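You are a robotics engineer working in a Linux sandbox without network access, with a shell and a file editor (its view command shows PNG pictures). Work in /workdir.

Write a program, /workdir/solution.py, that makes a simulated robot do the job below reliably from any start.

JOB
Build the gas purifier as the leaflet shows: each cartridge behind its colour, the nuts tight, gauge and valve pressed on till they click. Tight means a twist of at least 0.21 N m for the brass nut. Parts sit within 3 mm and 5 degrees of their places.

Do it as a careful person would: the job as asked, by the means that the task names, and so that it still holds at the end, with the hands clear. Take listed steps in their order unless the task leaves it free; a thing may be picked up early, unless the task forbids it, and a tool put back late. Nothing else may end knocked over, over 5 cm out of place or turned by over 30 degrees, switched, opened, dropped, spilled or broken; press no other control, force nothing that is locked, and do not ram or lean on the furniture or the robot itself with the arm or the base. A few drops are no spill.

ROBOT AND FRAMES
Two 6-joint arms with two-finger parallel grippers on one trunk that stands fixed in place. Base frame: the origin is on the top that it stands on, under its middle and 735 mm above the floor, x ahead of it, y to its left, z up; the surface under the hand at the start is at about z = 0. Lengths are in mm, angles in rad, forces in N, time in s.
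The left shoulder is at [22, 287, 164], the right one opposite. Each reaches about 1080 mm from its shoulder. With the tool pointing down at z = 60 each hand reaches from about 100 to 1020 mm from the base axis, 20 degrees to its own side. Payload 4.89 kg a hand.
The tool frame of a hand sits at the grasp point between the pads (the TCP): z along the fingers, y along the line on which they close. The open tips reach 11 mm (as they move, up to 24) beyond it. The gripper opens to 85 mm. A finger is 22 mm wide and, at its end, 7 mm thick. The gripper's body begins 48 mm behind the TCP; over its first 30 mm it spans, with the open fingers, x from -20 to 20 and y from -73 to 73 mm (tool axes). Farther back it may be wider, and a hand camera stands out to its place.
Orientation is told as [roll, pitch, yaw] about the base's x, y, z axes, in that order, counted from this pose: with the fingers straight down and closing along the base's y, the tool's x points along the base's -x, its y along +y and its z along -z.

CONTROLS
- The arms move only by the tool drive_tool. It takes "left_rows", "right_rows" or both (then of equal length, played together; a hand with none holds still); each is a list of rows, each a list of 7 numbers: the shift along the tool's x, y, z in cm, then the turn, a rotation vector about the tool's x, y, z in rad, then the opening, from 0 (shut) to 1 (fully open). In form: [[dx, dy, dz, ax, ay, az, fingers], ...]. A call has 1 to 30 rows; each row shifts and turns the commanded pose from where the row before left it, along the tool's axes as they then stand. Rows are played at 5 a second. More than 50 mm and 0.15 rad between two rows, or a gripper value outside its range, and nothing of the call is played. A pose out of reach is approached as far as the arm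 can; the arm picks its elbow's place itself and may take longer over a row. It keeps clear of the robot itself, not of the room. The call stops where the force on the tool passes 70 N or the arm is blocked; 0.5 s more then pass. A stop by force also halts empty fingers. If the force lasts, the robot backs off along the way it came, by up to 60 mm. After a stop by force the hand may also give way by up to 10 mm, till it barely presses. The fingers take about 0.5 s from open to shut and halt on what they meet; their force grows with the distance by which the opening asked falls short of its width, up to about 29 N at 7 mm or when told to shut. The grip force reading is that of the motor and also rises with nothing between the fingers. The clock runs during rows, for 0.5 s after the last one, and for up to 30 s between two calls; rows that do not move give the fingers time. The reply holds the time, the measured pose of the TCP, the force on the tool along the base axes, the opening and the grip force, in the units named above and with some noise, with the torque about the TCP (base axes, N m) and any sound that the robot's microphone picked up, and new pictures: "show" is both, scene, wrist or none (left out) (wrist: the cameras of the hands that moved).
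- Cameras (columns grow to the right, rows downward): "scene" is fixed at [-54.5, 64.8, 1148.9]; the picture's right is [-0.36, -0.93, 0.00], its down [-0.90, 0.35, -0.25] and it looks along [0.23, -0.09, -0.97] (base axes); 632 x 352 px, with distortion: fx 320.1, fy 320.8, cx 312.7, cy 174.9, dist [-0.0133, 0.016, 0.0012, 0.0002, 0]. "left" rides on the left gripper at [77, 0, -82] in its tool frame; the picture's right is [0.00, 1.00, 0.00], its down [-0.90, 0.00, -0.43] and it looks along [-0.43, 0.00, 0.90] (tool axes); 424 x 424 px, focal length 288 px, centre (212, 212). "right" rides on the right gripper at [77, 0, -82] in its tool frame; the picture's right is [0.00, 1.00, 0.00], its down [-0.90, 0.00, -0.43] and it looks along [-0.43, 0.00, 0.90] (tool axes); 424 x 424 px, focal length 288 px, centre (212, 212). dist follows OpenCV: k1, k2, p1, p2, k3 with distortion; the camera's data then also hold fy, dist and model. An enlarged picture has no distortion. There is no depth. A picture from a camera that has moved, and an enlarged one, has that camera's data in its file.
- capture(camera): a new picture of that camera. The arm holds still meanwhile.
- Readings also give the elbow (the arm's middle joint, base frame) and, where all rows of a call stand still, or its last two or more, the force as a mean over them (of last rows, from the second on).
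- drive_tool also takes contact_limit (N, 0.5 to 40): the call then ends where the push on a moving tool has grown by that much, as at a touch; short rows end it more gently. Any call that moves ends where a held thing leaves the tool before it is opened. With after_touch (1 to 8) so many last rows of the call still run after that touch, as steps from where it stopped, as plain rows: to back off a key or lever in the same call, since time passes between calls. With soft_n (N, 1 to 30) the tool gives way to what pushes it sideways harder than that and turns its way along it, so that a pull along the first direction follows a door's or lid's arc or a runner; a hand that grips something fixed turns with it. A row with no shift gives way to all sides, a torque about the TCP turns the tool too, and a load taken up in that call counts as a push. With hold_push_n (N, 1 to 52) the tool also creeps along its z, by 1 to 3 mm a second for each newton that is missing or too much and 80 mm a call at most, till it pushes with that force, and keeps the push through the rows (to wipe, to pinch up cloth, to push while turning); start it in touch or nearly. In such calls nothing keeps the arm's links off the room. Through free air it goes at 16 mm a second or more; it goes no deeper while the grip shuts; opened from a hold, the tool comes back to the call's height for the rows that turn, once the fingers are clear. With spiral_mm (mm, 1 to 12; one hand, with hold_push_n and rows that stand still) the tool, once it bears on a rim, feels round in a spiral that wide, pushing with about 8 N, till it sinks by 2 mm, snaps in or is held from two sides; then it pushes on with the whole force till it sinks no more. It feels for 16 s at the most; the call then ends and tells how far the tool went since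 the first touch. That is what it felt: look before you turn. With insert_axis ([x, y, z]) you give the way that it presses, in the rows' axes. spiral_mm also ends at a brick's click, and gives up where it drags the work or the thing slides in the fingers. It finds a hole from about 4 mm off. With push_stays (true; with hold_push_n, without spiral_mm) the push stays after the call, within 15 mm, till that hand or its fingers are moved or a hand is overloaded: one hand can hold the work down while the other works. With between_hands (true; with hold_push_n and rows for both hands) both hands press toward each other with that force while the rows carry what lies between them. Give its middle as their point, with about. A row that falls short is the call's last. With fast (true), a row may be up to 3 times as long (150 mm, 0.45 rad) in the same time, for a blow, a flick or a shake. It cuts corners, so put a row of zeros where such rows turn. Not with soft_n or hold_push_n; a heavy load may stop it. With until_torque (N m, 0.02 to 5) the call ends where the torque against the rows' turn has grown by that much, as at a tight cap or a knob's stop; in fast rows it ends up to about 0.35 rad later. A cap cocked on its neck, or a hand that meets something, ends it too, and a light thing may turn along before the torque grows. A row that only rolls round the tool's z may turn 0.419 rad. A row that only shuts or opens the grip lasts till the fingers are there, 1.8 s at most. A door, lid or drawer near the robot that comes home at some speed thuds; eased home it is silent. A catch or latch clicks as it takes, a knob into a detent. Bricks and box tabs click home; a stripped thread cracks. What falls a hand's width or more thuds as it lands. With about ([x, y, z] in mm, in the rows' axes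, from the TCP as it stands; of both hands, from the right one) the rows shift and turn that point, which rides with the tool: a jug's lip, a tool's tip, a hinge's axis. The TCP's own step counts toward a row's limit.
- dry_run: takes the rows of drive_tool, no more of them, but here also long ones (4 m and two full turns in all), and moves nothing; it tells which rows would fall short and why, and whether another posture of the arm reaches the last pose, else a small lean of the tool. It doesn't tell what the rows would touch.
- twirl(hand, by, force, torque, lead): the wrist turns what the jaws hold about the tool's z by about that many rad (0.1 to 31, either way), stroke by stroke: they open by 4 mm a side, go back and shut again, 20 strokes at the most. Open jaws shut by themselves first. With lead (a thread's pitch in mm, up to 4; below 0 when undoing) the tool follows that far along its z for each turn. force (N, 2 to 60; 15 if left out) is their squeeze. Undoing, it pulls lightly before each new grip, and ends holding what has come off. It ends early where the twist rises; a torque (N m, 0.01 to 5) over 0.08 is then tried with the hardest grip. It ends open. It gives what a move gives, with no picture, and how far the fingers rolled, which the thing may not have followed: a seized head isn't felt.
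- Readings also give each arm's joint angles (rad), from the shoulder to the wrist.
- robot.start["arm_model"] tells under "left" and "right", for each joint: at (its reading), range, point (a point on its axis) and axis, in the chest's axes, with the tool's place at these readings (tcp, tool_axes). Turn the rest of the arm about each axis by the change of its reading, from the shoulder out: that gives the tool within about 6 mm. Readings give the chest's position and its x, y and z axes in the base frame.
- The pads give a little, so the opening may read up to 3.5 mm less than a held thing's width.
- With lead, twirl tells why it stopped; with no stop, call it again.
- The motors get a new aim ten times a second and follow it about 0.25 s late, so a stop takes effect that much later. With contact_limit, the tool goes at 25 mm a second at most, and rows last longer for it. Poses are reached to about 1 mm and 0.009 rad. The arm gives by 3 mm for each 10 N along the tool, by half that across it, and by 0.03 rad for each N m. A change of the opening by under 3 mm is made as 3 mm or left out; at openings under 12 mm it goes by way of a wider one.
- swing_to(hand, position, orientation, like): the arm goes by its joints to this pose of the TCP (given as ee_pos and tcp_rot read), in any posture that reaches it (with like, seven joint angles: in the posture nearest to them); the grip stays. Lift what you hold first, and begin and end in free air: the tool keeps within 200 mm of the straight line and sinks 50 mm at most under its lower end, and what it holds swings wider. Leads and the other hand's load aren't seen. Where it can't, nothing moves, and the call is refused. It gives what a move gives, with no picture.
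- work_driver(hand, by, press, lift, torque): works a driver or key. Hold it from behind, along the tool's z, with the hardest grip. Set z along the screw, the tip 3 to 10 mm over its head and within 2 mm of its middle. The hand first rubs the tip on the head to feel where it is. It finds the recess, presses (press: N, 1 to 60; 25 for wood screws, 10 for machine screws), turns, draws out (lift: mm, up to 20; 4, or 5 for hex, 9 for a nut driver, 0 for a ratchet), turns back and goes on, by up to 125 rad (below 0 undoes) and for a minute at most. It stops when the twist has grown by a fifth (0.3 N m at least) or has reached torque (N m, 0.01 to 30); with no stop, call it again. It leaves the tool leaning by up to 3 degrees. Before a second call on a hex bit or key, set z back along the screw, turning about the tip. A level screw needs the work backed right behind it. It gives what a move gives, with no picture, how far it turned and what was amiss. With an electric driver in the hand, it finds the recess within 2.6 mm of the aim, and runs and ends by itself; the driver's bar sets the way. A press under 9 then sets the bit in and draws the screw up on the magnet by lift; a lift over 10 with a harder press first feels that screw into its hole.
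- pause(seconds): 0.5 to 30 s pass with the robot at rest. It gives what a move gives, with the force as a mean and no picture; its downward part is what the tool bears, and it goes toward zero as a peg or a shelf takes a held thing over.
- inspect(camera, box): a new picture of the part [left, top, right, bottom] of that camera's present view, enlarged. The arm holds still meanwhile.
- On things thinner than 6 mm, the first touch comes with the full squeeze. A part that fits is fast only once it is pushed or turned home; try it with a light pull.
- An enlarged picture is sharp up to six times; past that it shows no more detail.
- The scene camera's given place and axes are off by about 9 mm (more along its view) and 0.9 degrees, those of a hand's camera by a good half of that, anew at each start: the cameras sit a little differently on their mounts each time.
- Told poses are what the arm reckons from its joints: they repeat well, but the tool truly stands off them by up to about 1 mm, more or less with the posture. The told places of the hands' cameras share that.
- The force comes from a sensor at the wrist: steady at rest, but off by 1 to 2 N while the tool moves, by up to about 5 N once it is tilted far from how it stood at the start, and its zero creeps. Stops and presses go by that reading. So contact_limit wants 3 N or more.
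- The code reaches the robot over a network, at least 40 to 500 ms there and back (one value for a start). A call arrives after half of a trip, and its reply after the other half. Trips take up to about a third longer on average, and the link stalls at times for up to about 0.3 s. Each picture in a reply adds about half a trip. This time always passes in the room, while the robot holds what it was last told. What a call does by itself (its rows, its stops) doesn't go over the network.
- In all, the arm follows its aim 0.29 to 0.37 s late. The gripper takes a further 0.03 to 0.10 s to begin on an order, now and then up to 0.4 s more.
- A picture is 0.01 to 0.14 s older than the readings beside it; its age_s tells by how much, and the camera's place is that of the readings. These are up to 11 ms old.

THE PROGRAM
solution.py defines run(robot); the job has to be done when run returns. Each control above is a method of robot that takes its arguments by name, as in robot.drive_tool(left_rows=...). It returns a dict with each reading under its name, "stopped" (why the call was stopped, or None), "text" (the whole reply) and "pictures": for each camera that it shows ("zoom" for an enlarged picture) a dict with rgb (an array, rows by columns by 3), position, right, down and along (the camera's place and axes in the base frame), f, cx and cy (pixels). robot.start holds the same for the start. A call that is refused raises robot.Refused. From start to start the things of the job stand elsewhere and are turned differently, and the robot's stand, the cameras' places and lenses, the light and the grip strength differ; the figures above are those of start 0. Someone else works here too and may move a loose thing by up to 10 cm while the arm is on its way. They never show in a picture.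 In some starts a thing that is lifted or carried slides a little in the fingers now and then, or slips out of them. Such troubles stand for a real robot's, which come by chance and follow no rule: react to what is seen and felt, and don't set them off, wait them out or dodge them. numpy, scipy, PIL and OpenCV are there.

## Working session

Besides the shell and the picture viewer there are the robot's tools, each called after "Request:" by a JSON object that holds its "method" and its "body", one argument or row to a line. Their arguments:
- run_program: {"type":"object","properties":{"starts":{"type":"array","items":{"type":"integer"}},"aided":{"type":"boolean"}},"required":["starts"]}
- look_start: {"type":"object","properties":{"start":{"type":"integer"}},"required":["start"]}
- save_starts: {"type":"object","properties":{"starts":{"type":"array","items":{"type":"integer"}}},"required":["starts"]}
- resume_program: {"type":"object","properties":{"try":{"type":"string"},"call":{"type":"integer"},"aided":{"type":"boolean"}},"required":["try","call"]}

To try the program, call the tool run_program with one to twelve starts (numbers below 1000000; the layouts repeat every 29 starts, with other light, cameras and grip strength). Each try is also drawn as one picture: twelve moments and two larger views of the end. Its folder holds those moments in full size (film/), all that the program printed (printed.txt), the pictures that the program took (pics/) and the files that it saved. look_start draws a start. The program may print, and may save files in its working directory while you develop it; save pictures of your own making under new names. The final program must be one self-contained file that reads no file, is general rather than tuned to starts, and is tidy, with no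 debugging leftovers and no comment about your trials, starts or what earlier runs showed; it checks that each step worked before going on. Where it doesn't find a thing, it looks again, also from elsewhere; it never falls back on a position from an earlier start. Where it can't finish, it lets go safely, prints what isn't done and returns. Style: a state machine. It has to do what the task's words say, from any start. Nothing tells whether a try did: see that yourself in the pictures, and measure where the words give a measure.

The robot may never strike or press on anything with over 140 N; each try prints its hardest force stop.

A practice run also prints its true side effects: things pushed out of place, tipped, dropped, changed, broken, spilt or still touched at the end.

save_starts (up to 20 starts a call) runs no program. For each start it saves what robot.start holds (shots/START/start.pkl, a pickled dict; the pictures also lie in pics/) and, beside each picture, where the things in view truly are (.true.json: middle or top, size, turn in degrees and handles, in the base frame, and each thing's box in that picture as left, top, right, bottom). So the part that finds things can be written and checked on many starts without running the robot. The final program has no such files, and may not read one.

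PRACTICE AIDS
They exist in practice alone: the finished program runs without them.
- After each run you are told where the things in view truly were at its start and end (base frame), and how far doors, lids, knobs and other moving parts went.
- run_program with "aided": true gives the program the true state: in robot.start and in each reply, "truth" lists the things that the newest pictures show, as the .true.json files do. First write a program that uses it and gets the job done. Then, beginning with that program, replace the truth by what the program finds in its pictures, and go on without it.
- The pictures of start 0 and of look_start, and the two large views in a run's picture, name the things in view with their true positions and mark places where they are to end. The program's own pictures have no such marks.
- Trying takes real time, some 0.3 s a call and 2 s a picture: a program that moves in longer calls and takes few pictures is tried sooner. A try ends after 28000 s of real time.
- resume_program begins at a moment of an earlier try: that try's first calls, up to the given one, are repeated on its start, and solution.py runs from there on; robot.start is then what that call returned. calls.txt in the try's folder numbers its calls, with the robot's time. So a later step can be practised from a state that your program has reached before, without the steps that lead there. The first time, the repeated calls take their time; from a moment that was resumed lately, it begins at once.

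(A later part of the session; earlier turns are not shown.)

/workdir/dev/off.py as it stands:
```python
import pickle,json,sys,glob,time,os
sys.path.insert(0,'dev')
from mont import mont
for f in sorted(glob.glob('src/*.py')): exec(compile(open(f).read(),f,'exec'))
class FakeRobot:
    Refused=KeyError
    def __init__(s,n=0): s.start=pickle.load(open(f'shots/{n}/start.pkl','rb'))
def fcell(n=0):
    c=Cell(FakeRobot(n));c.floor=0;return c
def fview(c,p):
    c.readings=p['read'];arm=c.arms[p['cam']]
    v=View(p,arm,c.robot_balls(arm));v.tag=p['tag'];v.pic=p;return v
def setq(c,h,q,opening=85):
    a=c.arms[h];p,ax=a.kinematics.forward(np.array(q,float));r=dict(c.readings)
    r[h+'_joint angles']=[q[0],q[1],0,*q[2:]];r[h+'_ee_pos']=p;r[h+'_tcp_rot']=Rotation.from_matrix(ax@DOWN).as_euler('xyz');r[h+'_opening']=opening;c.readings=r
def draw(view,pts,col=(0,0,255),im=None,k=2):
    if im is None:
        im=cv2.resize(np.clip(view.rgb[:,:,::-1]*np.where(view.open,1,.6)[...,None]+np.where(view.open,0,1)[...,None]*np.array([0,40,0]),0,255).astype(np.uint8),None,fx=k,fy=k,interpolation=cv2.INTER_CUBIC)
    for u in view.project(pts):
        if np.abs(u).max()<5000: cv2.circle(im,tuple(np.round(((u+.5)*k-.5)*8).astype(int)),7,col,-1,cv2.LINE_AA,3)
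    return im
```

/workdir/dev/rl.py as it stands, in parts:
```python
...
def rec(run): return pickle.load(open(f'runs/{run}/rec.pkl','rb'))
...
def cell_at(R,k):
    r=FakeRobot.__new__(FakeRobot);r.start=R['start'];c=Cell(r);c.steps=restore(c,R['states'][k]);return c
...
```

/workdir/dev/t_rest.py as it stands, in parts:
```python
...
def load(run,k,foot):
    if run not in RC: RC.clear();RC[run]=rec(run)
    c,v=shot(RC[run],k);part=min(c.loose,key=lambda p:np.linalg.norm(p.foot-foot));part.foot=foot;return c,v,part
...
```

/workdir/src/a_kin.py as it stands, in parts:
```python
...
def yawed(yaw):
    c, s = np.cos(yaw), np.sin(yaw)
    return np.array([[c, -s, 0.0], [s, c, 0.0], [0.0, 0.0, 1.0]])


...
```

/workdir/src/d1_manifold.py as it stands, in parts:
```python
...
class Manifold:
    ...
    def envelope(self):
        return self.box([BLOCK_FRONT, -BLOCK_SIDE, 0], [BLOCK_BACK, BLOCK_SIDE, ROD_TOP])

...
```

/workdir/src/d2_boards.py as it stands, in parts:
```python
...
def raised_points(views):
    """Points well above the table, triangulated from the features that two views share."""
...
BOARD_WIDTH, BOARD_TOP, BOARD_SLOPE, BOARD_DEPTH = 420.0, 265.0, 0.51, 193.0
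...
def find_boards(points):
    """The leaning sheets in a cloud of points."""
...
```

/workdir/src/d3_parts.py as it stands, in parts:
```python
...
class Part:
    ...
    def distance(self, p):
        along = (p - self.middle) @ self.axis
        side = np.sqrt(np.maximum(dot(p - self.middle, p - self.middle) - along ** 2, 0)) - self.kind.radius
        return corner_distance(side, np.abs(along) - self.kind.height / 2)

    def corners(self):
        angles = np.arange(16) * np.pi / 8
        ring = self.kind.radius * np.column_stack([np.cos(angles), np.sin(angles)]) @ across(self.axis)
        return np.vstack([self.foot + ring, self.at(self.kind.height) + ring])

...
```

```bash
cd /workdir && N=2 python3 dev/an.py 028 | cut -c1-210
```

```text
== runs/028_start5 t1405 rss 267 cpu 105
0 t0 s0 survey>CHOOSE cpu52 views 17 man [303.2,-69.79,-0.0] boards [([511.0,-20.0],6.27)] nut[339.3,-300.7,0.0] lid[321.8,-413.2,0.0] lid[190.8,-340.9,0.0] nut[191.3,-25
   s44 seated d[-0.2,-0.3,-0.7] sh0.89 err [0.7,-0.0,-1.2] tilt 0 | err [0.5,-0.3,-1.8] tilt 0
   s51 resting d[-1.1,-0.1,0.0] sh0.24 err [0.5,-0.7,0.0] tilt 0 | err [-0.6,-0.8,0.0] tilt 0
   s52 resting d[0.3,0.1,0.0] sh0.14 err [-0.6,-0.8,0.0] tilt 0 | err [-0.3,-0.7,0.0] tilt 0
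505 t1405 s125 choose>WITHDRAW cpu0
== runs/028_start6 t1078 rss 389 cpu 216
38 drive_tool 72.7 stopped in row 10 (left hand): the arm was blocked (upper arm on something outside) ['the left upper arm leant on something,up to 86 N']
0 t0 survey TROUBLE the left arm was stopped: stopped in row 10 (left hand): the arm was blocked (upper arm on something outside)
38 t73 s17 recover>SURVEY cpu0
39 drive_tool 73.9 stopped in row 3 (left hand): the arm was blocked (upper arm on something outside) ['the left upper arm leant on something,up to 72 N']
38 t73 survey TROUBLE the left arm was stopped: stopped in row 3 (left hand): the arm was blocked (upper arm on something outside)
39 t74 s17 recover>SURVEY cpu0
40 drive_tool 75.7  ['the left upper arm leant on something,up to 67 N']
42 drive_tool 77.7  ['the left upper arm leant on something,up to 70 N']
125 t208 s53 survey>CHOOSE cpu58 views 18 man [304.24,30.63,-0.0] boards [([498.0,45.0],0.0),([591.0,-231.0],1.47)] nut[335.3,-157.4,0.0] lid[63.6,-252.2,0.0] nut[130.1,-
164 t282 s71 search>CHOOSE cpu9 target [612.0,-484.0,10.0] last lid[612.2,-484.2,0.0] missing ['gauge']
169 t323 s73 search>CHOOSE cpu4 target [-37.0,306.0,18.0] last lid[612.2,-484.2,0.0] missing ['gauge']
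   s109 seated d[-0.5,0.6,-1.0] sh0.84 err [1.3,0.3,-1.4] tilt 0 | err [0.8,0.9,-2.4] tilt 0
   s116 held d[-0.0,0.0,0.1] ax[-0.0,0.002,-0.0] sh1.0 err [-0.2,1.9,0.5] tilt 0 | err [-0.2,1.9,0.6] tilt 0
   s117 seated d[0.0,0.1,-1.5] sh0.87 err [0.4,1.3,-1.4] tilt 0 | err [0.4,1.4,-2.9] tilt 0
   s132 resting d[0.2,-1.4,0.0] sh0.29  |
   s133 resting d[0.3,-0.2,0.0] sh0.15  |
   s153 seated d[0.2,-0.5,1.6] sh0.20  |
   s156 resting None sh0.31  |
429 t920 s156 approach>CHOOSE cpu1 lid[612.2,-484.2,0.0] lost ['lid[612.2,-484.2,0.0]'] last valve[468.2,-224.2,0.0]
433 t930 s158 approach>CHOOSE cpu1 lid[232.8,-445.7,0.0] lost ['lid[612.2,-484.2,0.0]'] last valve[468.2,-224.2,0.0]
460 t986 s166 search>CHOOSE cpu1 target [576.0,-568.0,25.0] last valve[468.2,-224.2,0.0] missing ['lid','gauge']
462 t992 s167 search>CHOOSE cpu2 target [704.0,-504.0,25.0] last valve[468.2,-224.2,0.0] missing ['lid','gauge']
   s170 resting None sh0.00  |
466 t1003 s169 approach>CHOOSE cpu1 lid[62.8,-251.9,0.0] lost ['lid[612.2,-484.2,0.0]'] last lid[118.8,-206.2,0.0]
508 t1078 s181 choose>WITHDRAW cpu0
== runs/028_start10 t1420 rss 272 cpu 112
0 t0 s0 survey>CHOOSE cpu53 views 18 man [303.16,-69.29,-0.0] boards [([454.0,56.0],6.11)] nut[271.3,-330.6,0.0] nut[205.4,-335.3,0.0] lid[324.0,-422.8,0.0] lid[432.9,-41
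   s45 seated d[0.6,-0.3,-1.3] sh0.85 err [-0.3,1.0,-0.9] tilt 0 | err [0.3,0.8,-2.1] tilt 0
   s52 resting d[1.4,-2.2,0.0] sh0.21 err [-2.2,2.2,0.0] tilt 0 | err [-0.7,-0.1,0.0] tilt 0
   s53 resting d[0.1,0.4,0.0] sh0.14 err [-0.7,-0.1,0.0] tilt 0 | err [-0.6,0.4,0.0] tilt 0
   s127 held d[0.0,0.0,-6.1] ax[-0.004,0.0,0.0] sh1.0 err [-0.3,0.6,6.4] tilt 0 | err [-0.2,0.6,0.3] tilt 0
   s128 held d[0.0,0.0,-6.1] ax[0.004,-0.0,-0.0] sh1.0 err [-0.7,0.2,6.1] tilt 0 | err [-0.7,0.2,0.0] tilt 0
502 t1420 s130 choose>WITHDRAW cpu0
== runs/028_start11 t1393 rss 270 cpu 157
0 t0 s0 survey>CHOOSE cpu51 views 18 man [303.45,29.13,-0.0] boards [([491.0,-7.0],6.25)] nut[195.3,-140.7,0.0] nut[191.3,-208.0,0.0] nut[229.4,-318.6,0.0] lid[321.8,-276
   s39 seated d[0.8,-0.2,-1.0] sh0.84 err [-1.2,0.8,-1.0] tilt 0 | err [-0.4,0.6,-2.0] tilt 0
132 drive_tool 309.5 stopped in row 9 (left hand): the arm was blocked (upper arm on something outside) ['the left upper arm leant on something,up to 83 N']
131 t303 approach TROUBLE the left arm was stopped: stopped in row 9 (left hand): the arm was blocked (upper arm on something outside)
133 drive_tool 310.6  ['the left upper arm leant on something,up to 64 N']
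132 t310 s46 recover>CHOOSE cpu0
134 drive_tool 313.6 stopped in row 2 (left hand): the arm was blocked (upper arm on something outside) ['the left upper arm leant on something,up to 88 N']
133 t311 approach TROUBLE the left arm was stopped: stopped in row 2 (left hand): the arm was blocked (upper arm on something outside)
135 drive_tool 314.7  ['the left upper arm leant on something,up to 54 N']
134 t314 s46 recover>CHOOSE cpu0
   s51 seated d[0.1,-0.3,-1.0] sh0.83 err [0.9,-0.2,-1.0] tilt 0 | err [1.0,-0.5,-2.0] tilt 0
   s52 resting d[-0.2,-0.7,0.0] sh0.27 err [-0.2,1.2,0.0] tilt 0 | err [-0.4,0.4,0.0] tilt 0
   s53 resting d[0.1,-0.4,0.0] sh0.14 err [-0.4,0.4,0.0] tilt 0 | err [-0.3,0.1,0.0] tilt 0
198 drive_tool 445.5 stopped in row 4 (right hand): the held thing left the tool []
191 t434 grasp TROUBLE the sleeve slipped out of the fingers
200 t448 s55 search>CHOOSE cpu1 target [441.0,321.0,25.0] last sleeve[443.0,321.2,0.0] missing []
   s60 held None sh1.0 err [0.1,0.3,20.8] tilt 1 |
215 t470 carry TROUBLE the sleeve has shifted in the fingers
217 t472 s61 recover>CARRY cpu0
   s61 held None sh1.0 err [-1.2,0.1,20.7] tilt 0 |
220 t477 set_down TROUBLE the right arm did not reach its aim: it fell short
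221 t479 recover TROUBLE the right arm did not reach its aim: it fell short
222 t480 s62 recover>CARRY cpu0
   s103 held d[-0.0,-0.1,-0.8] ax[0.002,0.003,0.0] sh1.0 err [-0.5,-0.6,-1.1] tilt 0 | err [-0.6,-0.6,-1.9] tilt 0
406 twirl 781.2 the grip shut on nothing ['heard: thud','fingers rolled: 2.793','strokes: 2']
405 t760 tighten TROUBLE the nut does not come tight
420 t804 s104 recover>RELEASE cpu0
   s104 seated None sh0.00 err [112.9,316.8,142.5] tilt 0 |
   s105 seated None sh0.00 err [112.9,316.8,142.5] tilt 0 |
427 t816 s107 search>CHOOSE cpu1 target [304.0,110.0,25.0] last valve[396.0,-153.5,0.0] missing ['brass nut']
429 t825 s107 search>CHOOSE cpu0 target [304.0,110.0,25.0] last valve[396.0,-153.5,0.0] missing ['brass nut']
579 t1393 s145 choose>WITHDRAW cpu0
== runs/028_start12 t1366 rss 270 cpu 117
0 t0 s0 survey>CHOOSE cpu51 views 18 man [303.64,-70.73,0.0] boards [([489.0,-69.0],0.11)] lid[288.9,-502.2,0.0] carbon[297.5,186.5,0.0] lid[408.0,-70.2,0.0] lid[76.5,-11
   s35 resting d[0.4,1.4,0.0] sh0.13 err [-0.5,-2.5,0.0] tilt 0 | err [-0.1,-1.1,0.0] tilt 0
   s46 seated d[-0.1,-0.0,-1.9] sh0.84 err [0.5,-0.8,-0.7] tilt 0 | err [0.4,-0.8,-2.6] tilt 0
   s54 resting d[-0.2,-0.0,0.0] sh0.13 err [-0.6,-1.0,0.0] tilt 0 | err [-0.8,-1.0,0.0] tilt 0
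   s88 seated d[0.1,0.9,0.6] sh0.82 err [-0.5,-1.8,-1.2] tilt 0 | err [-0.4,-0.9,-0.6] tilt 0
   s89 resting None sh0.00 err [-0.3,-1.4,-0.5] tilt 0 |
287 t508 s89 approach>CHOOSE cpu0 nut[180.7,-373.4,0.0] lost ['nut[180.7,-373.4,0.0]'] last gauge[311.5,-258.5,0.0]
292 t520 s91 search>CHOOSE cpu1 target [181.0,-373.0,25.0] last nut[181.4,-373.4,0.0] missing []
   s94 resting None sh0.00 err [0.8,-0.7,-0.5] tilt 0 |
296 t530 s93 approach>CHOOSE cpu1 nut[181.8,-372.7,0.0] lost ['nut[181.8,-372.7,0.0]'] last gauge[311.5,-258.5,0.0]
303 t540 s96 search>CHOOSE cpu1 target [182.0,-373.0,25.0] last nut[181.4,-373.4,0.0] missing []
552 t1366 s140 choose>WITHDRAW cpu0
== runs/028_start13 t1290 rss 271 cpu 102
   s34 resting d[-0.9,0.6,0.0] sh0.34 err [1.0,0.5,0.0] tilt 0 | err [0.1,1.1,0.0] tilt 0
   s39 seated d[-0.4,0.1,-1.5] sh0.86 err [1.2,0.1,-0.8] tilt 0 | err [0.8,0.2,-2.4] tilt 0
   s52 resting d[1.0,0.8,0.0] sh0.17 err [-0.8,-0.7,0.0] tilt 0 | err [0.2,0.2,0.0] tilt 0
526 t1290 s130 choose>WITHDRAW cpu0
== runs/028_start14 t1370 rss 269 cpu 115
0 t0 s0 survey>CHOOSE cpu55 views 17 man [304.08,-68.94,0.0] boards [([447.0,-34.0],0.0)] nut[172.7,-384.0,0.0] lid[252.5,-523.1,0.0] lid[456.9,-429.4,0.0] lid[236.5,-309
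113 drive_tool 262.8 stopped in row 10 (right hand): it sank and bears again,or is held from two sides ['the right tool went since the first touch: [0.3,1.3,0.0]']
   s52 resting d[0.1,-0.2,0.0] sh0.22 err [0.3,0.2,0.0] tilt 0 | err [0.4,-0.0,0.0] tilt 0
   s53 resting d[-0.4,0.0,0.0] sh0.15 err [0.4,-0.0,0.0] tilt 0 | err [0.0,-0.0,0.0] tilt 0
   s97 seated d[-0.3,-0.1,1.9] sh0.58 err [-0.3,0.4,-0.1] tilt 0 | err [-0.6,0.3,1.8] tilt 0
   s107 seated d[-0.3,0.0,2.4] sh0.57 err [-0.2,0.4,-0.1] tilt 0 | err [-0.5,0.5,2.3] tilt 0
549 t1370 s134 choose>WITHDRAW cpu0
== runs/028_start15 t1317 rss 269 cpu 111
0 t0 s0 survey>CHOOSE cpu50 views 18 man [302.53,-69.63,0.0] boards [([456.0,-94.0],0.05)] nut[342.6,-289.4,0.0] lid[242.2,-523.8,0.0] lid[322.2,-478.6,0.0] carbon[149.5,
   s34 resting d[0.0,-0.2,0.0] sh0.23 err [-1.5,0.5,0.0] tilt 0 | err [-1.5,0.3,0.0] tilt 0
   s40 resting d[0.7,0.1,0.0] sh0.68 err [-3.0,0.5,0.0] tilt 0 | err [-2.3,0.6,0.0] tilt 0
   s51 seated d[-0.8,0.7,-0.9] sh0.86 err [0.5,0.1,-0.8] tilt 0 | err [-0.3,0.8,-1.8] tilt 0
   s94 resting None sh0.00 err [-0.7,0.0,-0.5] tilt 0 |
313 t725 s94 approach>CHOOSE cpu0 nut[135.3,-324.0,0.0] lost ['nut[135.3,-324.0,0.0]'] last valve[457.7,-348.0,0.0]
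317 t736 s96 search>CHOOSE cpu1 target [135.0,-324.0,25.0] last nut[136.0,-324.0,0.0] missing []
   s107 seated d[-0.3,0.0,2.1] sh0.62 err [-0.5,0.1,-0.3] tilt 0 | err [-0.8,0.1,1.8] tilt 0
492 t1317 s130 choose>WITHDRAW cpu0
== runs/028_start22 t1469 rss 292 cpu 140
0 t0 s0 survey>CHOOSE cpu52 views 18 man [304.24,-119.98,-0.0] boards [([490.0,-102.0],6.17)] nut[244.0,-311.3,0.0] lid[395.1,-280.0,0.0] lid[72.0,-194.8,0.0] nut[201.4,-
112 drive_tool 252.7  ['heard: thud']
113 drive_tool 253.4 stopped in row 1 (right hand): the held thing left the tool []
112 t253 carry TROUBLE the oxygen cartridge slipped out of the fingers
113 t253 s43 recover>CHOOSE cpu0
115 t256 s43 search>CHOOSE cpu1 target [190.0,163.0,25.0] last oxygen[190.0,162.0,0.0] missing []
   s51 resting d[-0.8,-1.8,0.0] sh0.94 err [0.5,0.0,0.0] tilt 0 | err [-0.3,-1.8,0.0] tilt 0
   s57 resting d[0.7,-3.6,0.0] sh0.23 err [-0.2,2.2,0.0] tilt 0 | err [0.5,-1.4,0.0] tilt 0
   s129 resting d[-0.2,-0.0,0.0] ax[-0.054,0.05,0.0] sh0.34 err [0.6,-1.4,-0.5] tilt 84 | err [-0.7,-0.5,-0.5] tilt 84
   s142 seated d[0.4,0.2,2.2] sh0.76 err [-1.0,-0.6,-1.9] tilt 3 | err [-0.7,-0.4,0.3] tilt 3
583 t1469 s143 choose>WITHDRAW cpu0
== runs/028_start24 t1533 rss 259 cpu 121
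0 t0 s0 survey>CHOOSE cpu53 views 18 man [253.52,-217.91,0.0] boards [([437.0,-118.0],0.08)] nut[292.0,-393.4,0.0] lid[354.6,-456.0,0.0] sleeve[356.2,2.0,0.0] nut[215.3,-
   s50 resting d[0.2,-0.2,0.0] sh0.14 err [-1.5,0.3,0.0] tilt 0 | err [-1.3,0.1,0.0] tilt 0
   s60 seated d[0.1,-0.5,-0.8] sh0.62 err [-0.4,1.5,-1.0] tilt 0 | err [-0.3,1.0,-1.8] tilt 0
   s61 resting d[-0.6,-1.0,0.0] sh0.26 err [-0.8,1.0,0.0] tilt 0 | err [-1.5,0.0,0.0] tilt 0
   s68 resting None sh0.00 err [-36.5,-49.9,-0.5] tilt 0 |
213 t462 s67 approach>CHOOSE cpu1 lid[367.5,-326.9,0.0] lost [] last lid[400.2,-281.2,0.0]
   s111 held d[0.0,-0.1,-0.1] ax[0.0,-0.008,-0.0] sh1.0 err [0.6,2.0,-0.5] tilt 1 | err [0.6,1.9,-0.6] tilt 1
542 t1533 s134 choose>WITHDRAW cpu0
```

View /workdir/runs/028_start6/film.png

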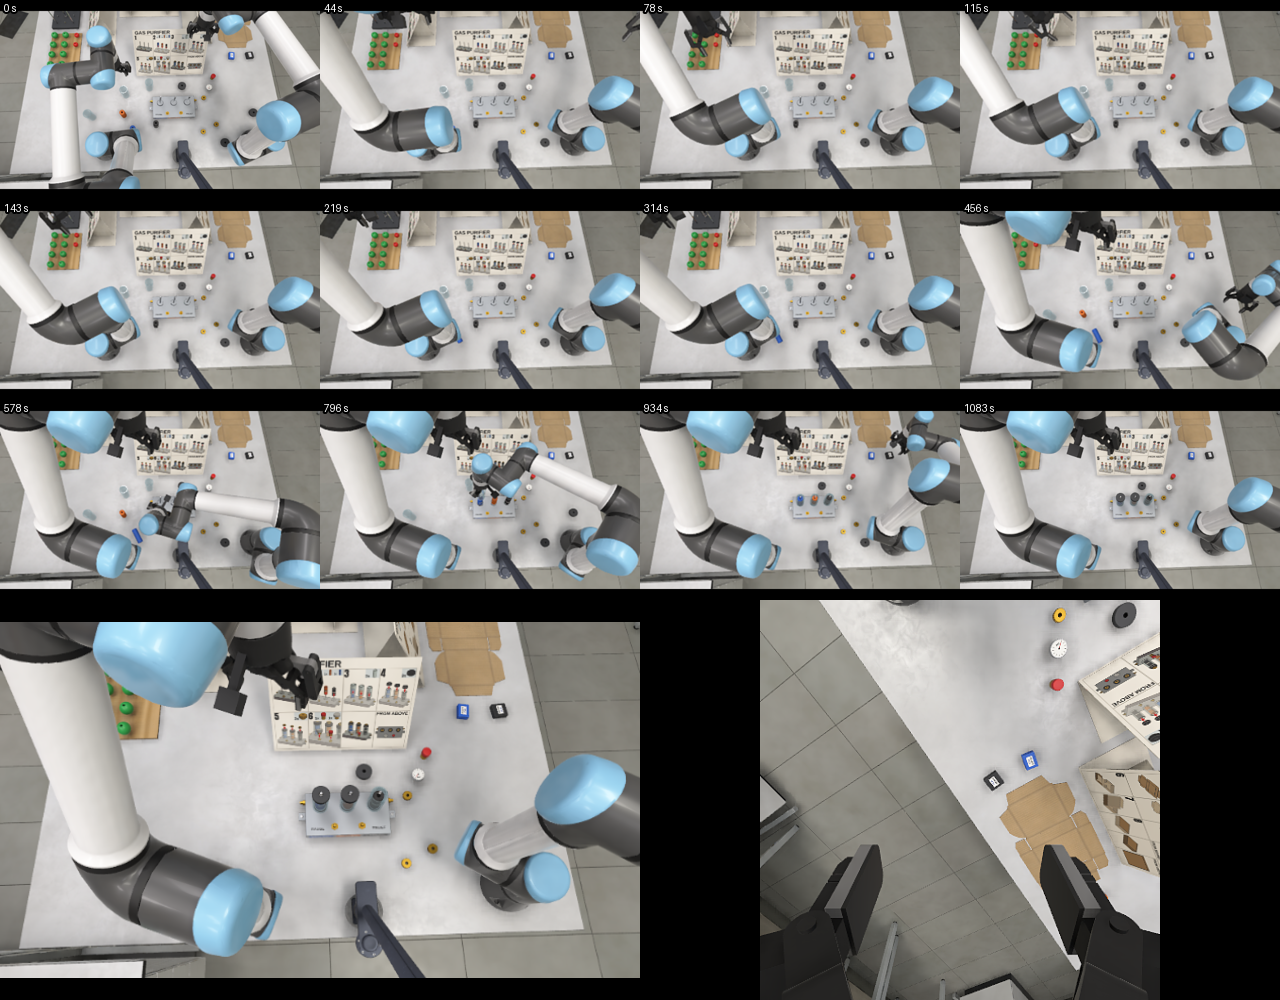

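```bash
cd /workdir && sed -n '/^191 t434/,/^228 /p' runs/028_start11/log.txt | cut -c1-200 | head -40; echo; grep -n -B8 -A18 "the grip shut on nothing" runs/028_start11/log.txt | cut -c1-200 | head -40; grep -n "survey>" runs/028_start6/log.txt | cut -c1-900
```

```text
191 t434 grasp TROUBLE the sleeve slipped out of the fingers
198 t446 s55 recover>CHOOSE cpu0 
200 t448 s55 choose>SEARCH cpu0 
200 t448 s55 search>CHOOSE cpu1 target [441.0, 321.0, 25.0] last sleeve[443.0, 321.2, 0.0] missing []
204 t453 s57 choose>APPROACH cpu0 #21 sleeve[443.0, 321.2, 0.0] right park 0.54 pick z[0.0, 0.0, -1.0] r40/39 -> (0.0, 80.0)
       s57 measure_resting d[-1.0, 0.0, 0.0] ax[0.0, 0.0, 0.0] sh0.23 err [1.0, -0.8, 0.0] tilt 0 | err [0.0, -0.8, 0.0] tilt 0
       s58 measure_resting d[-0.1, 0.4, 0.0] ax[0.0, 0.0, 0.0] sh0.13 err [0.0, -0.8, 0.0] tilt 0 | err [-0.0, -0.4, 0.0] tilt 0
204 t453 s57 approach>GRASP cpu1 sleeve[442.0, 321.6, 0.0]
209 t459 s59 grasp>CARRY cpu0 sleeve[-0.0, 0.0, 90.0][0.005, -0.0, -1.0] open 46.5
       s60 measure_held None sh1.0 err [0.1, 0.3, 20.8] tilt 1 | 
215 t470 carry TROUBLE the sleeve has shifted in the fingers
217 t472 s61 recover>CARRY cpu0 
       s61 measure_held None sh1.0 err [-1.2, 0.1, 20.7] tilt 0 | 
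218 t474 s61 carry>SET_DOWN cpu0 sleeve[-0.0, 0.0, 90.0][0.005, -0.0, -1.0] open 46.5
220 t477 set_down TROUBLE the right arm did not reach its aim: it fell short
221 t479 recover TROUBLE the right arm did not reach its aim: it fell short
222 t480 s62 recover>CARRY cpu0 
       s62 measure_held None sh1.0 err [0.6, 0.5, 19.8] tilt 1 | 
223 t482 s62 carry>SET_DOWN cpu0 sleeve[-0.0, 0.0, 90.0][0.005, -0.0, -1.0] open 46.5
       feel True sleeve[441.6, 322.0, 19.7] [0.0, -0.3, 0.6]
225 t484 s63 set_down>CHOOSE cpu0 
229 t490 s63 choose>APPROACH cpu0 #22 sleeve[441.6, 321.9, -0.0] right park 0.54 pick z[0.0, 0.0, -1.0] r40/31 -> (0.0, 80.0)
       s63 measure_resting d[-1.8, -2.2, 0.0] ax[0.0, 0.0, 0.0] sh0.24 err [0.6, 1.9, 0.0] tilt 0 | err [-1.2, -0.3, 0.0] tilt 0
       s64 measure_resting d[0.1, 0.3, 0.0] ax[0.0, 0.0, 0.0] sh0.13 err [-1.2, -0.3, 0.0] tilt 0 | err [-1.1, -0.0, 0.0] tilt 0
229 t490 s63 approach>GRASP cpu1 sleeve[439.9, 320.0, 0.0]
234 t495 s65 grasp>CARRY cpu0 sleeve[0.3, 0.0, 90.3][-0.005, -0.0, -1.0] open 46.5
       s66 measure_held d[0.1, 0.1, -0.0] ax[-0.0, -0.0, 0.0] sh1.0 err [-0.7, -1.0, -0.5] tilt 0 | err [-0.6, -0.9, -0.5] tilt 0
244 t510 s66 carry>ALIGN cpu0 sleeve[0.2, 0.0, 90.3][-0.005, 0.0, -1.0] open 46.5
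246 t512 s67 align>LOWER cpu0 
       feel True sleeve[304.1, 110.2, 29.6] [-0.1, -0.4, 0.2]
       s67 measure_held d[0.2, 0.2, -0.1] ax[-0.004, -0.004, -0.0] sh1.0 err [-0.9, -1.1, -0.4] tilt 0 | err [-0.7, -0.9, -0.5] tilt 0
249 t516 s67 lower>RELEASE cpu0 sleeve[304.5, 110.5, 29.5] F[-0.1, -0.4, 0.2]
252 t526 s68 release>VERIFY cpu0 
       s68 measure_seated d[0.5, 0.0, 0.6] ax[0.0, 0.0, 0.0] sh0.65 err [-1.1, -0.2, -1.0] tilt 0 | err [-0.6, -0.2, -0.4] tilt 0
254 t530 s68 verify>CHOOSE cpu0 
256 t532 s69 choose>APPROACH cpu0 #23 sleeve[404.2, 114.0, 0.0] right park 0.55 pick z[0.0, 0.0, -1.0] r28/33 -> (0.0, 0.0)
       s69 measure_resting d[-0.1, 0.4, 0.0] ax[0.0, 0.0, 0.0] sh0.23 err [0.2, -1.0, 0.0] tilt 0 | err [0.1, -0.6, 0.0] tilt 0
       s70 measure_resting d[-0.3, 0.4, 0.0] ax[0.0, 0.0, 0.0] sh0.14 err [0.1, -0.6, 0.0] tilt 0 | err [-0.2, -0.3, 0.0] tilt 0
256 t532 s69 approach>GRASP cpu1 sleeve[403.8, 114.7, 0.0]
261 t537 s71 grasp>CARRY cpu0 sleeve[-1.0, 0.0, 90.3][0.005, -0.0, -1.0] open 46.8

235-386 t734 s99 approach>GRASP cpu1 nut[194.7, -140.9, 0.0]
236-391 t741 s101 grasp>CARRY cpu0 nut[0.4, -0.0, 27.5][-0.007, 0.0, -1.0] open 27.7
237-       s102 measure_held d[0.0, 0.0, 0.1] ax[0.002, 0.003, -0.0] sh1.0 err [-1.2, -0.9, -0.1] tilt 1 | err [-1.1, -0.8, -0.0] tilt 1
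238-397 t750 s102 carry>ALIGN cpu0 nut[0.4, 0.0, 27.4][-0.01, 0.0, -1.0] open 27.7
239-399 t753 s103 align>LOWER cpu0 
240-       feel True nut[303.5, 109.5, 152.5] [0.4, -2.5, -1.3]
241-       s103 measure_held d[-0.0, -0.1, -0.8] ax[0.002, 0.003, 0.0] sh1.0 err [-0.5, -0.6, -1.1] tilt 0 | err [-0.6, -0.6, -1.9] tilt 0
242-403 t758 s103 lower>TIGHTEN cpu0 nut[303.4, 109.4, 151.6] F[0.4, -2.5, -1.3]
243:     406 twirl 781.2 the grip shut on nothing ['heard: thud', 'fingers rolled: 2.793', 'strokes: 2']
244-     408 twirl 784.6 the jaws are shut, and hold nothing ['fingers rolled: 0.0', 'strokes: 0']
245-     411 twirl 789.2 the jaws are shut, and hold nothing ['fingers rolled: 0.0', 'strokes: 0']
246-     413 twirl 792.6 the jaws are shut, and hold nothing ['fingers rolled: 0.0', 'strokes: 0']
247-     415 twirl 796.0 the jaws are shut, and hold nothing ['fingers rolled: 0.0', 'strokes: 0']
248-     417 twirl 799.5 the jaws are shut, and hold nothing ['fingers rolled: 0.0', 'strokes: 0']
249-     419 twirl 803.0 the jaws are shut, and hold nothing ['fingers rolled: 0.0', 'strokes: 0']
250-405 t760 tighten TROUBLE the nut does not come tight
251-420 t804 s104 recover>RELEASE cpu0 
252-420 t804 s104 release>VERIFY cpu0 
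253-       s104 measure_seated None sh0.00 err [112.9, 316.8, 142.5] tilt 0 | 
254-       s105 measure_seated None sh0.00 err [112.9, 316.8, 142.5] tilt 0 | 
255-       s106 measure_seated None sh0.06 err [112.9, 316.8, 142.5] tilt 0 | 
256-422 t807 s104 verify>CHOOSE cpu1 
257-427 t816 s107 choose>SEARCH cpu0 
258-427 t816 s107 search>CHOOSE cpu1 target [304.0, 110.0, 25.0] last valve[396.0, -153.5, 0.0] missing ['brass nut']
259-429 t825 s107 choose>SEARCH cpu0 
260-429 t825 s107 search>CHOOSE cpu0 target [304.0, 110.0, 25.0] last valve[396.0, -153.5, 0.0] missing ['brass nut']
261-429 t825 s107 choose>SEARCH cpu0 
79:125 t208 s53 survey>CHOOSE cpu58 views 18 man [304.24, 30.63, -0.0] boards [([498.0, 45.0], 0.0), ([591.0, -231.0], 1.47)] nut[335.3, -157.4, 0.0] lid[63.6, -252.2, 0.0] nut[130.1, -134.1, 0.0] nut[170.1, -215.3, 0.0] lid[235.1, -444.4, 0.0] carbon[176.0, 140.0, 0.0] sleeve[237.2, 518.0, 0.0] oxygen[240.0, 328.0, 0.0] sleeve[411.8, 171.3, 0.0] sleeve[370.8, 320.8, 0.0] valve[468.2, -224.2, 0.0] drying[78.7, 231.9, 15.0][0.924, 0.383, 0.0] missing ['lid', 'gauge']
```

```bash
cd /workdir && for f in runs/02[3468]_*/log.txt; do grep -A1 "feel True nut\[.*, 1[45][0-9]\.[0-9]\]" $f | grep -v '^--' | paste - - | sed -E 's/.*feel True nut(\[[^]]*\])(\[[^]]*\])? (\[[^]]*\]).*sh[0-9.]+ (err \[[^]]*\]).*/\1 F\3 \4/' ; done | awk '{print $3,$4,$5,$6,$7,$8,$9,$10}' | sort | awk '{printf "%s | ", $0; if(NR%3==0) print ""}'; python3 -c "
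import pickle;s=pickle.load(open('shots/0/start.pkl','rb'));print(s['arm_model']['right']['range'])"; sed -n '399,407p' runs/028_start11/calls.txt; grep -h "twirl" runs/028_start12/log.txt | head -5
```

```text
150.8] F[-0.1, 0.3, 0.9] err [-0.0, -0.4, 3.6] | 150.8] F[-1.0, 0.1, -0.6] err [-0.7, 0.1, -0.8] | 150.9] F[-0.7, -0.9, 1.9] err [-0.4, -0.2, -0.6] | 
151.0] F[-0.5, -0.3, 0.9] err [-0.1, -0.3, -0.4] | 151.0] F[-0.6, -0.2, 0.7] err [-0.5, -0.5, -0.4] | 151.0] F[0.2, -0.1, 0.3] err [-0.8, -0.6, -1.3] | 
151.0] F[1.4, -0.5, 0.5] err [0.0, 0.5, -0.4] | 151.1] F[-0.8, 0.8, 1.2] err [0.4, -0.8, -0.3] | 151.2] F[-0.3, -0.4, 0.9] err [0.7, 0.6, -0.2] | 
151.3] F[-0.1, -0.5, -0.1] err [-0.0, -0.0, -0.1] | 151.3] F[-0.1, 0.9, 0.5] err [-0.3, 0.2, -0.1] | 151.3] F[-0.2, -0.5, -0.4] err [-0.4, -0.9, -0.3] | 
151.3] F[-0.4, -0.1, 1.7] err [0.2, 0.2, -0.2] | 151.3] F[-0.4, 0.4, 0.7] err [-0.2, -0.6, -0.1] | 151.3] F[-0.5, 0.0, 0.4] err [-0.8, -1.0, -0.1] | 
151.3] F[-0.6, 0.2, -0.3] err [-0.5, -0.3, -0.1] | 151.3] F[0.4, -0.3, -0.1] err [-0.8, -0.4, -0.2] | 151.3] F[0.4, -0.5, 0.4] err [-0.2, -0.2, -0.1] | 
151.3] F[0.4, -1.5, 1.3] err [-0.6, 0.3, -0.1] | 151.4] F[-0.1, 0.5, -0.2] err [-0.6, 0.1, 0.0] | 151.4] F[-0.2, 0.5, 0.0] err [-0.4, -0.7, -0.2] | 
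151.4] F[-1.0, -1.2, -0.1] err [-0.7, -0.3, -0.1] | 151.4] F[-1.0, 0.6, 1.4] err [0.3, 0.2, 0.0] | 151.4] F[0.2, -0.2, 0.8] err [-0.9, -0.8, -0.0] | 
151.4] F[0.4, -0.5, -0.8] err [0.4, 0.2, 0.0] | 151.4] F[0.5, -0.4, 0.0] err [-0.3, -0.0, -0.1] | 151.5] F[-0.2, 0.0, 1.1] err [0.0, 0.1, 0.1] | 
151.5] F[-0.3, -0.8, -0.2] err [-0.9, 0.5, 0.1] | 151.5] F[-0.3, 0.3, 0.7] err [-0.0, -0.8, 0.1] | 151.5] F[-0.4, 0.1, -0.1] err [-0.1, -0.1, 0.1] | 
151.5] F[-0.5, 0.7, 0.0] err [-0.4, -0.4, 0.1] | 151.5] F[0.0, 0.5, 0.4] err [-0.8, -0.0, 0.1] | 151.5] F[0.0, 0.8, 0.0] err [-0.7, -0.2, 0.1] | 
151.5] F[0.2, -0.4, 0.9] err [-0.4, 0.9, 0.1] | 151.5] F[0.3, -0.5, 1.0] err [-0.7, 0.1, 0.1] | 151.5] F[0.5, 0.8, 0.7] err [0.3, -0.3, 0.1] | 
151.5] F[0.6, -1.3, 1.1] err [-0.7, -0.1, 0.1] | 151.6] F[-0.1, -0.6, -0.3] err [-0.3, -1.2, 0.1] | 151.6] F[0.0, 0.4, 0.8] err [-0.2, -1.0, 0.2] | 
151.6] F[0.2, -0.5, -0.2] err [-0.2, 0.1, 0.1] | 151.6] F[0.2, 0.5, 0.5] err [-0.9, -1.0, 0.2] | 151.6] F[0.3, -0.3, -0.4] err [-0.3, -0.7, 0.1] | 
151.7] F[-0.2, -0.8, 0.3] err [-0.6, 0.2, 0.3] | 151.7] F[-0.4, 0.0, 0.7] err [-0.4, -0.5, 0.3] | 151.7] F[0.0, -0.7, 0.2] err [0.1, -0.6, 0.3] | 
151.7] F[0.1, -0.7, 1.7] err [-0.6, -0.5, 0.3] | 151.7] F[0.1, 0.6, 0.4] err [-0.2, -0.4, 0.3] | 151.7] F[0.2, -0.3, -0.1] err [0.4, -0.2, 0.3] | 
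151.7] F[0.5, 0.9, 0.0] err [-0.7, -0.6, 0.2] | 151.7] F[0.6, -0.5, -0.4] err [0.2, 0.1, 0.3] | 151.7] F[0.9, 0.3, 1.1] err [0.0, -0.2, 0.3] | 
151.7] F[1.1, -1.1, 1.1] err [-0.5, 0.1, 0.2] | 151.8] F[-0.2, -0.8, 1.8] err [0.6, 0.2, 0.3] | 151.8] F[-0.6, 0.0, 0.5] err [-0.8, -0.4, 0.3] | 
151.8] F[-0.6, 0.5, 0.4] err [-0.2, -0.5, 0.3] | 151.8] F[0.6, -0.4, 0.9] err [-0.2, -0.3, 0.4] | 151.8] F[1.2, -1.3, -0.2] err [-0.5, -0.3, 0.5] | 
152.3] F[0.7, -0.5, 0.6] err [-0.1, 0.1, 0.7] | 152.5] F[0.4, -2.5, -1.3] err [-0.5, -0.6, -1.1] | [[-2.96706, 2.96706], [-1.65806, 1.95477], [0.0, 0.0], [0.03491, 2.86234], [-1.15192, 4.76475], [-2.96706, 2.96706], [-3.05433, 3.05433]]
399 753.2 s inspect
400 755.0 s drive_tool
401 756.1 s drive_tool
402 757.2 s drive_tool
403 758.2 s drive_tool
404 760.3 s drive_tool
405 760.7 s inspect
406 781.2 s twirl
407 782.3 s drive_tool
     349 twirl 630.8  ['fingers rolled: 3.142', 'strokes: 3']
     354 twirl 697.2  ['fingers rolled: 15.708', 'strokes: 7']
     359 twirl 765.1  ['fingers rolled: 15.708', 'strokes: 7']
     362 twirl 801.8 the twist at the wrist rose to the torque asked for ['fingers rolled: 3.281', 'strokes: 5']
     410 twirl 880.7  ['fingers rolled: 3.142', 'strokes: 3']
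```

```bash
cd /workdir && cat > solution.py <<'EOF'
import numpy as np
def run(robot):
    def rep(tag,r):
        t=robot.inspect(camera='right',box=[130,180,290,340]).get('truth') or []
        n=[x for x in t if 'nut' in x['name'] and 'centre' in x and x['centre'][2]>100]
        print(tag,r['t'],np.round(r['right_ee_pos'],1),np.round(r['right_tcp_rot'],3),np.round(r['right_force'],1),np.round(r['right_wrist_torque'],3),round(r['right_joint angles'][6],2),(r['stopped'] or '')[:60],[(x['centre'],x.get('tilt'),x.get('yaw')) for x in n])
    r=robot.pause(seconds=0.5);rep('start',r)
    Z=[0,0,0,0,0,0,0]
    r=robot.drive_tool(right_rows=[Z]*6,hold_push_n=6);rep('push6',r)
    r=robot.drive_tool(right_rows=[Z]*6,hold_push_n=6,soft_n=1);rep('push6 soft',r)
    for k in range(4):
        r=robot.drive_tool(right_rows=[[0,0,0,0,0,.2,0]]*3,hold_push_n=6,soft_n=1);rep('roll',r)
    for k in range(8):
        r=robot.drive_tool(right_rows=[[0,0,-.1,0,0,0,0]]);rep('pull',r)
        if r['right_force'][2]<-5: break
EOF
```

```text
(no output)
```

Request:
{"method": "resume_program", "body": {
  "try": "028_start11",
  "call": 405,
  "aided": true
}}

```text
start 11: the program ran to its end; ended at 781 s after 22 calls; force stops 0; side effects: gp nut0 is still touched; picture: runs/029_start11/film.png
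truly, at the start (base frame, mm): drying cartridge middle [103.0, 243.0, 42.0], turned -104.0 degrees; column sleeve middle [404.0, 115.0, 50.0], turned 167.0 degrees; column lid middle [323.0, -276.0, 11.0], turned 107.0 degrees; oxygen cartridge middle [334.0, 333.0, 42.0], turned -126.0 degrees; column sleeve middle [442.0, 321.0, 50.0], turned -90.0 degrees; column lid middle [157.0, -304.0, 11.0], turned -78.0 degrees; carbon cartridge middle [357.0, 229.0, 42.0], turned 18.0 degrees; column sleeve middle [132.0, 62.0, 50.0], turned 117.0 degrees; column lid middle [194.0, -456.0, 11.0], turned 122.0 degrees; brass nut middle [195.0, -140.0, 9.0], turned -53.0 degrees; brass nut middle [191.0, -207.0, 9.0], turned -98.0 degrees; brass nut middle [230.0, -318.0, 9.0], turned -105.0 degrees; pressure gauge middle [313.0, -195.0, 18.0], turned 12.0 degrees; relief valve middle [397.0, -152.0, 20.0], turned -126.0 degrees; pellet case middle [620.0, -370.0, 9.0], turned -8.0 degrees; purifier leaflet middle [585.0, -9.0, 133.0], turned -92.0 degrees
truly, at the end (base frame, mm): drying cartridge middle [303.0, 110.0, 80.0], turned 121.0 degrees; column sleeve middle [304.0, 31.0, 80.0], turned -178.0 degrees; column lid middle [304.0, -50.0, 134.0], turned 107.0 degrees; oxygen cartridge middle [304.0, 30.0, 80.0], turned -141.0 degrees; column sleeve middle [305.0, 110.0, 80.0], turned -98.0 degrees; column lid middle [304.0, 30.0, 134.0], turned -93.0 degrees; carbon cartridge middle [305.0, -51.0, 80.0], turned -27.0 degrees; column sleeve middle [304.0, -50.0, 80.0], turned 102.0 degrees; column lid middle [304.0, 110.0, 134.0], turned -178.0 degrees; brass nut middle [304.0, 110.0, 160.0], turned -177.0 degrees; brass nut middle [191.0, -207.0, 9.0], turned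 -98.0 degrees; brass nut middle [230.0, -318.0, 9.0], turned -105.0 degrees; pressure gauge middle [313.0, -195.0, 18.0], turned 12.0 degrees; relief valve middle [397.0, -152.0, 20.0], turned -126.0 degrees; purifier leaflet middle [585.0, -9.0, 133.0], turned -92.0 degrees
start 762.1 [303.6 109.7 180.3] [-0.003 -0.012  1.049] [ 0.  -2.4 -1.6] [-0.04  0.01  0.  ] -0.14  [([304.0, 110.0, 162.0], 0, -39.0)]
push6 764.7 [303.5 109.6 178.2] [-0.003 -0.012  1.049] [-0.7 -5.8  4.7] [-0.12  0.1   0.  ] -0.14  [([304.0, 110.0, 160.0], 0, -39.0)]
push6 soft 767.2 [303.7 109.2 178.3] [ 0.005 -0.019  1.049] [-0.6  1.1  5.8] [-0.02  0.    0.02] -0.14  [([304.0, 110.0, 160.0], 1, -39.0)]
roll 769.1 [303.3 109.3 178. ] [ 0.011 -0.012  0.45 ] [-0.7 -1.8  5.6] [-0.15 -0.02  0.04] 0.46  [([304.0, 110.0, 160.0], 0, -74.0)]
roll 771.0 [303.3 109.5 177.8] [ 0.021 -0.005 -0.145] [0.  1.4 5.6] [-0.03  0.05  0.03] 1.05  [([304.0, 110.0, 160.0], 0, -108.0)]
roll 773.0 [303.4 110.1 177.9] [ 0.021  0.009 -0.747] [3.8 2.1 5.1] [-0.02  0.1   0.05] 1.65  [([304.0, 110.0, 160.0], 0, -143.0)]
roll 774.9 [303.6 110.3 177.7] [ 0.016  0.016 -1.351] [0.7 2.1 3.4] [0.   0.05 0.05] 2.26  [([304.0, 110.0, 160.0], 0, -177.0)]
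pull 776.4 [303.6 110.2 177.7] [ 0.016  0.016 -1.351] [0.9 2.9 1.5] [0.08 0.03 0.04] 2.26  [([304.0, 110.0, 160.0], 0, -177.0)]
pull 777.8 [303.6 110.2 177.7] [ 0.016  0.018 -1.351] [ 1.5  3.8 -1.1] [0.06 0.05 0.03] 2.26  [([304.0, 110.0, 160.0], 0, -177.0)]
pull 779.3 [303.6 110.2 177.7] [ 0.016  0.018 -1.351] [ 1.6  4.1 -3. ] [0.11 0.01 0.05] 2.26  [([304.0, 110.0, 160.0], 0, -177.0)]
pull 780.8 [303.6 110.2 177.7] [ 0.016  0.018 -1.351] [ 1.5  4.5 -5.6] [ 0.16 -0.07  0.03] 2.26  [([304.0, 110.0, 160.0], 0, -177.0)]
```

```bash
cd /workdir && cat dev/t_srv.py; cat > /tmp/q.py <<'EOF'
exec(open('dev/rl.py').read())
import matplotlib;matplotlib.use('Agg');import matplotlib.pyplot as plt
R=rec('028_start6');ks=[k for k,p in enumerate(R['shots']) if p['tag']=='survey'][-18:]
V=[]
for k in ks:
    p=dict(R['shots'][k]);p['rgb']=cv2.imdecode(p['rgb'],1);c=cell_at(R,0);V.append(fview(c,p))
P=raised_points(V);P=P[c.manifold.envelope().distance(P)>20]
B=find_boards(P);print([(b.place,b.yaw,b.half_width) for b in B])
plt.figure(figsize=(8,7));plt.scatter(P[:,0],P[:,1],c=P[:,2],s=4,cmap='jet');plt.colorbar();plt.axis('equal')
for b in B: q=b.corners();plt.plot(q[[0,1,5,4,0],0],q[[0,1,5,4,0],1],'k')
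plt.xlim(0,1200);plt.ylim(-700,700);plt.tight_layout();plt.savefig('v/a.png',dpi=90)
EOF
python3 /tmp/q.py
```

```text
"""survey replay: python dev/t_srv.py 024"""
exec(open('dev/rl.py').read())
for d in sorted(glob.glob(f'runs/{sys.argv[1]}*/rec.pkl')):
    run=d.split('/')[1];R=rec(run)
    if not R['states']: continue
    c=cell_at(R,0);vs=[];T={}
    for k,p in enumerate(R['shots'][:30]):
        for t in p['truth'] or []:
            if 'centre' in t and p['tag'] in('survey','search'): T[t['name'],tuple(np.round(np.array(t['centre'])/8))]=t
        if p['tag']=='survey':
            p=dict(p);p['rgb']=cv2.imdecode(p['rgb'],1);vs.append(fview(c,p))
    t0=time.time();found=sight_parts(vs,ALL_PARTS,[],c.fixed());t1=time.time()-t0;c.loose=found;out=[]
    for p in found:
        mv=[(v,v.without(c.fixed())) for v in vs]
        e=min([np.linalg.norm(np.array(t['centre'])-p.middle) for t in T.values() if p.kind.name.split()[-1] in t['name']],default=-1)
        s=likeness(mv,p)[0]
        if e>6 or e<0 or s<.62: out.append(f"{p.kind.name}{p.middle.round().tolist()} e{e:.0f} s{s:.2f}")
    print(run,f'{t1:.0f}s',out,[k.name for k in c.missing()],c.missing() and [(p.kind.name,p.middle.round().tolist()) for p in c.sight_missing(vs,3*c.missing(),FAINT_LIKENESS)],flush=True)Traceback (most recent call last):
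  File "/tmp/q.py", line 2, in <module>
    import matplotlib;matplotlib.use('Agg');import matplotlib.pyplot as plt
    ^^^^^^^^^^^^^^^^^
ModuleNotFoundError: No module named 'matplotlib'
```

```bash
cd /workdir && cat > /tmp/q.py <<'EOF'
exec(open('dev/rl.py').read())
R=rec('028_start6');ks=[k for k,p in enumerate(R['shots']) if p['tag']=='survey'][-18:]
V=[]
for k in ks:
    p=dict(R['shots'][k]);p['rgb']=cv2.imdecode(p['rgb'],1);c=cell_at(R,0);V.append(fview(c,p))
P=raised_points(V);P=P[c.manifold.envelope().distance(P)>20]
B=find_boards(P);print([(b.place,b.yaw,b.half_width) for b in B])
im=np.full((600,700,3),255,np.uint8);f=lambda p:(int(350-p[1]/2),int(600-p[0]/2))
for p in P: cv2.circle(im,f(p),1,cv2.applyColorMap(np.uint8([[min(p[2],255)]]),cv2.COLORMAP_JET)[0,0].tolist(),-1)
for b in B: q=b.corners();cv2.polylines(im,[np.array([f(q[i]) for i in(0,1,5,4)])],True,(0,0,0))
cv2.imwrite('v/a.png',im)
for b in B:
    x,y,z=((P-b.place)@yawed(b.yaw)).T;on=(abs(x-BOARD_SLOPE*z)<12)&(abs(y)<235)
    print(on.sum(),(z[on]>130).sum(),len({(int(a//40),int(c//40)) for a,c in zip(y[on],z[on])}))
EOF
python3 /tmp/q.py
```

```text
[(array([497.58995897,  45.03264073,   0.        ]), np.float64(0.0024158790758997445), 214.0), (array([ 591.46898506, -230.88773145,    0.        ]), np.float64(1.4724723154372992), 214.0)]
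2298 767 80
196 68 29
```

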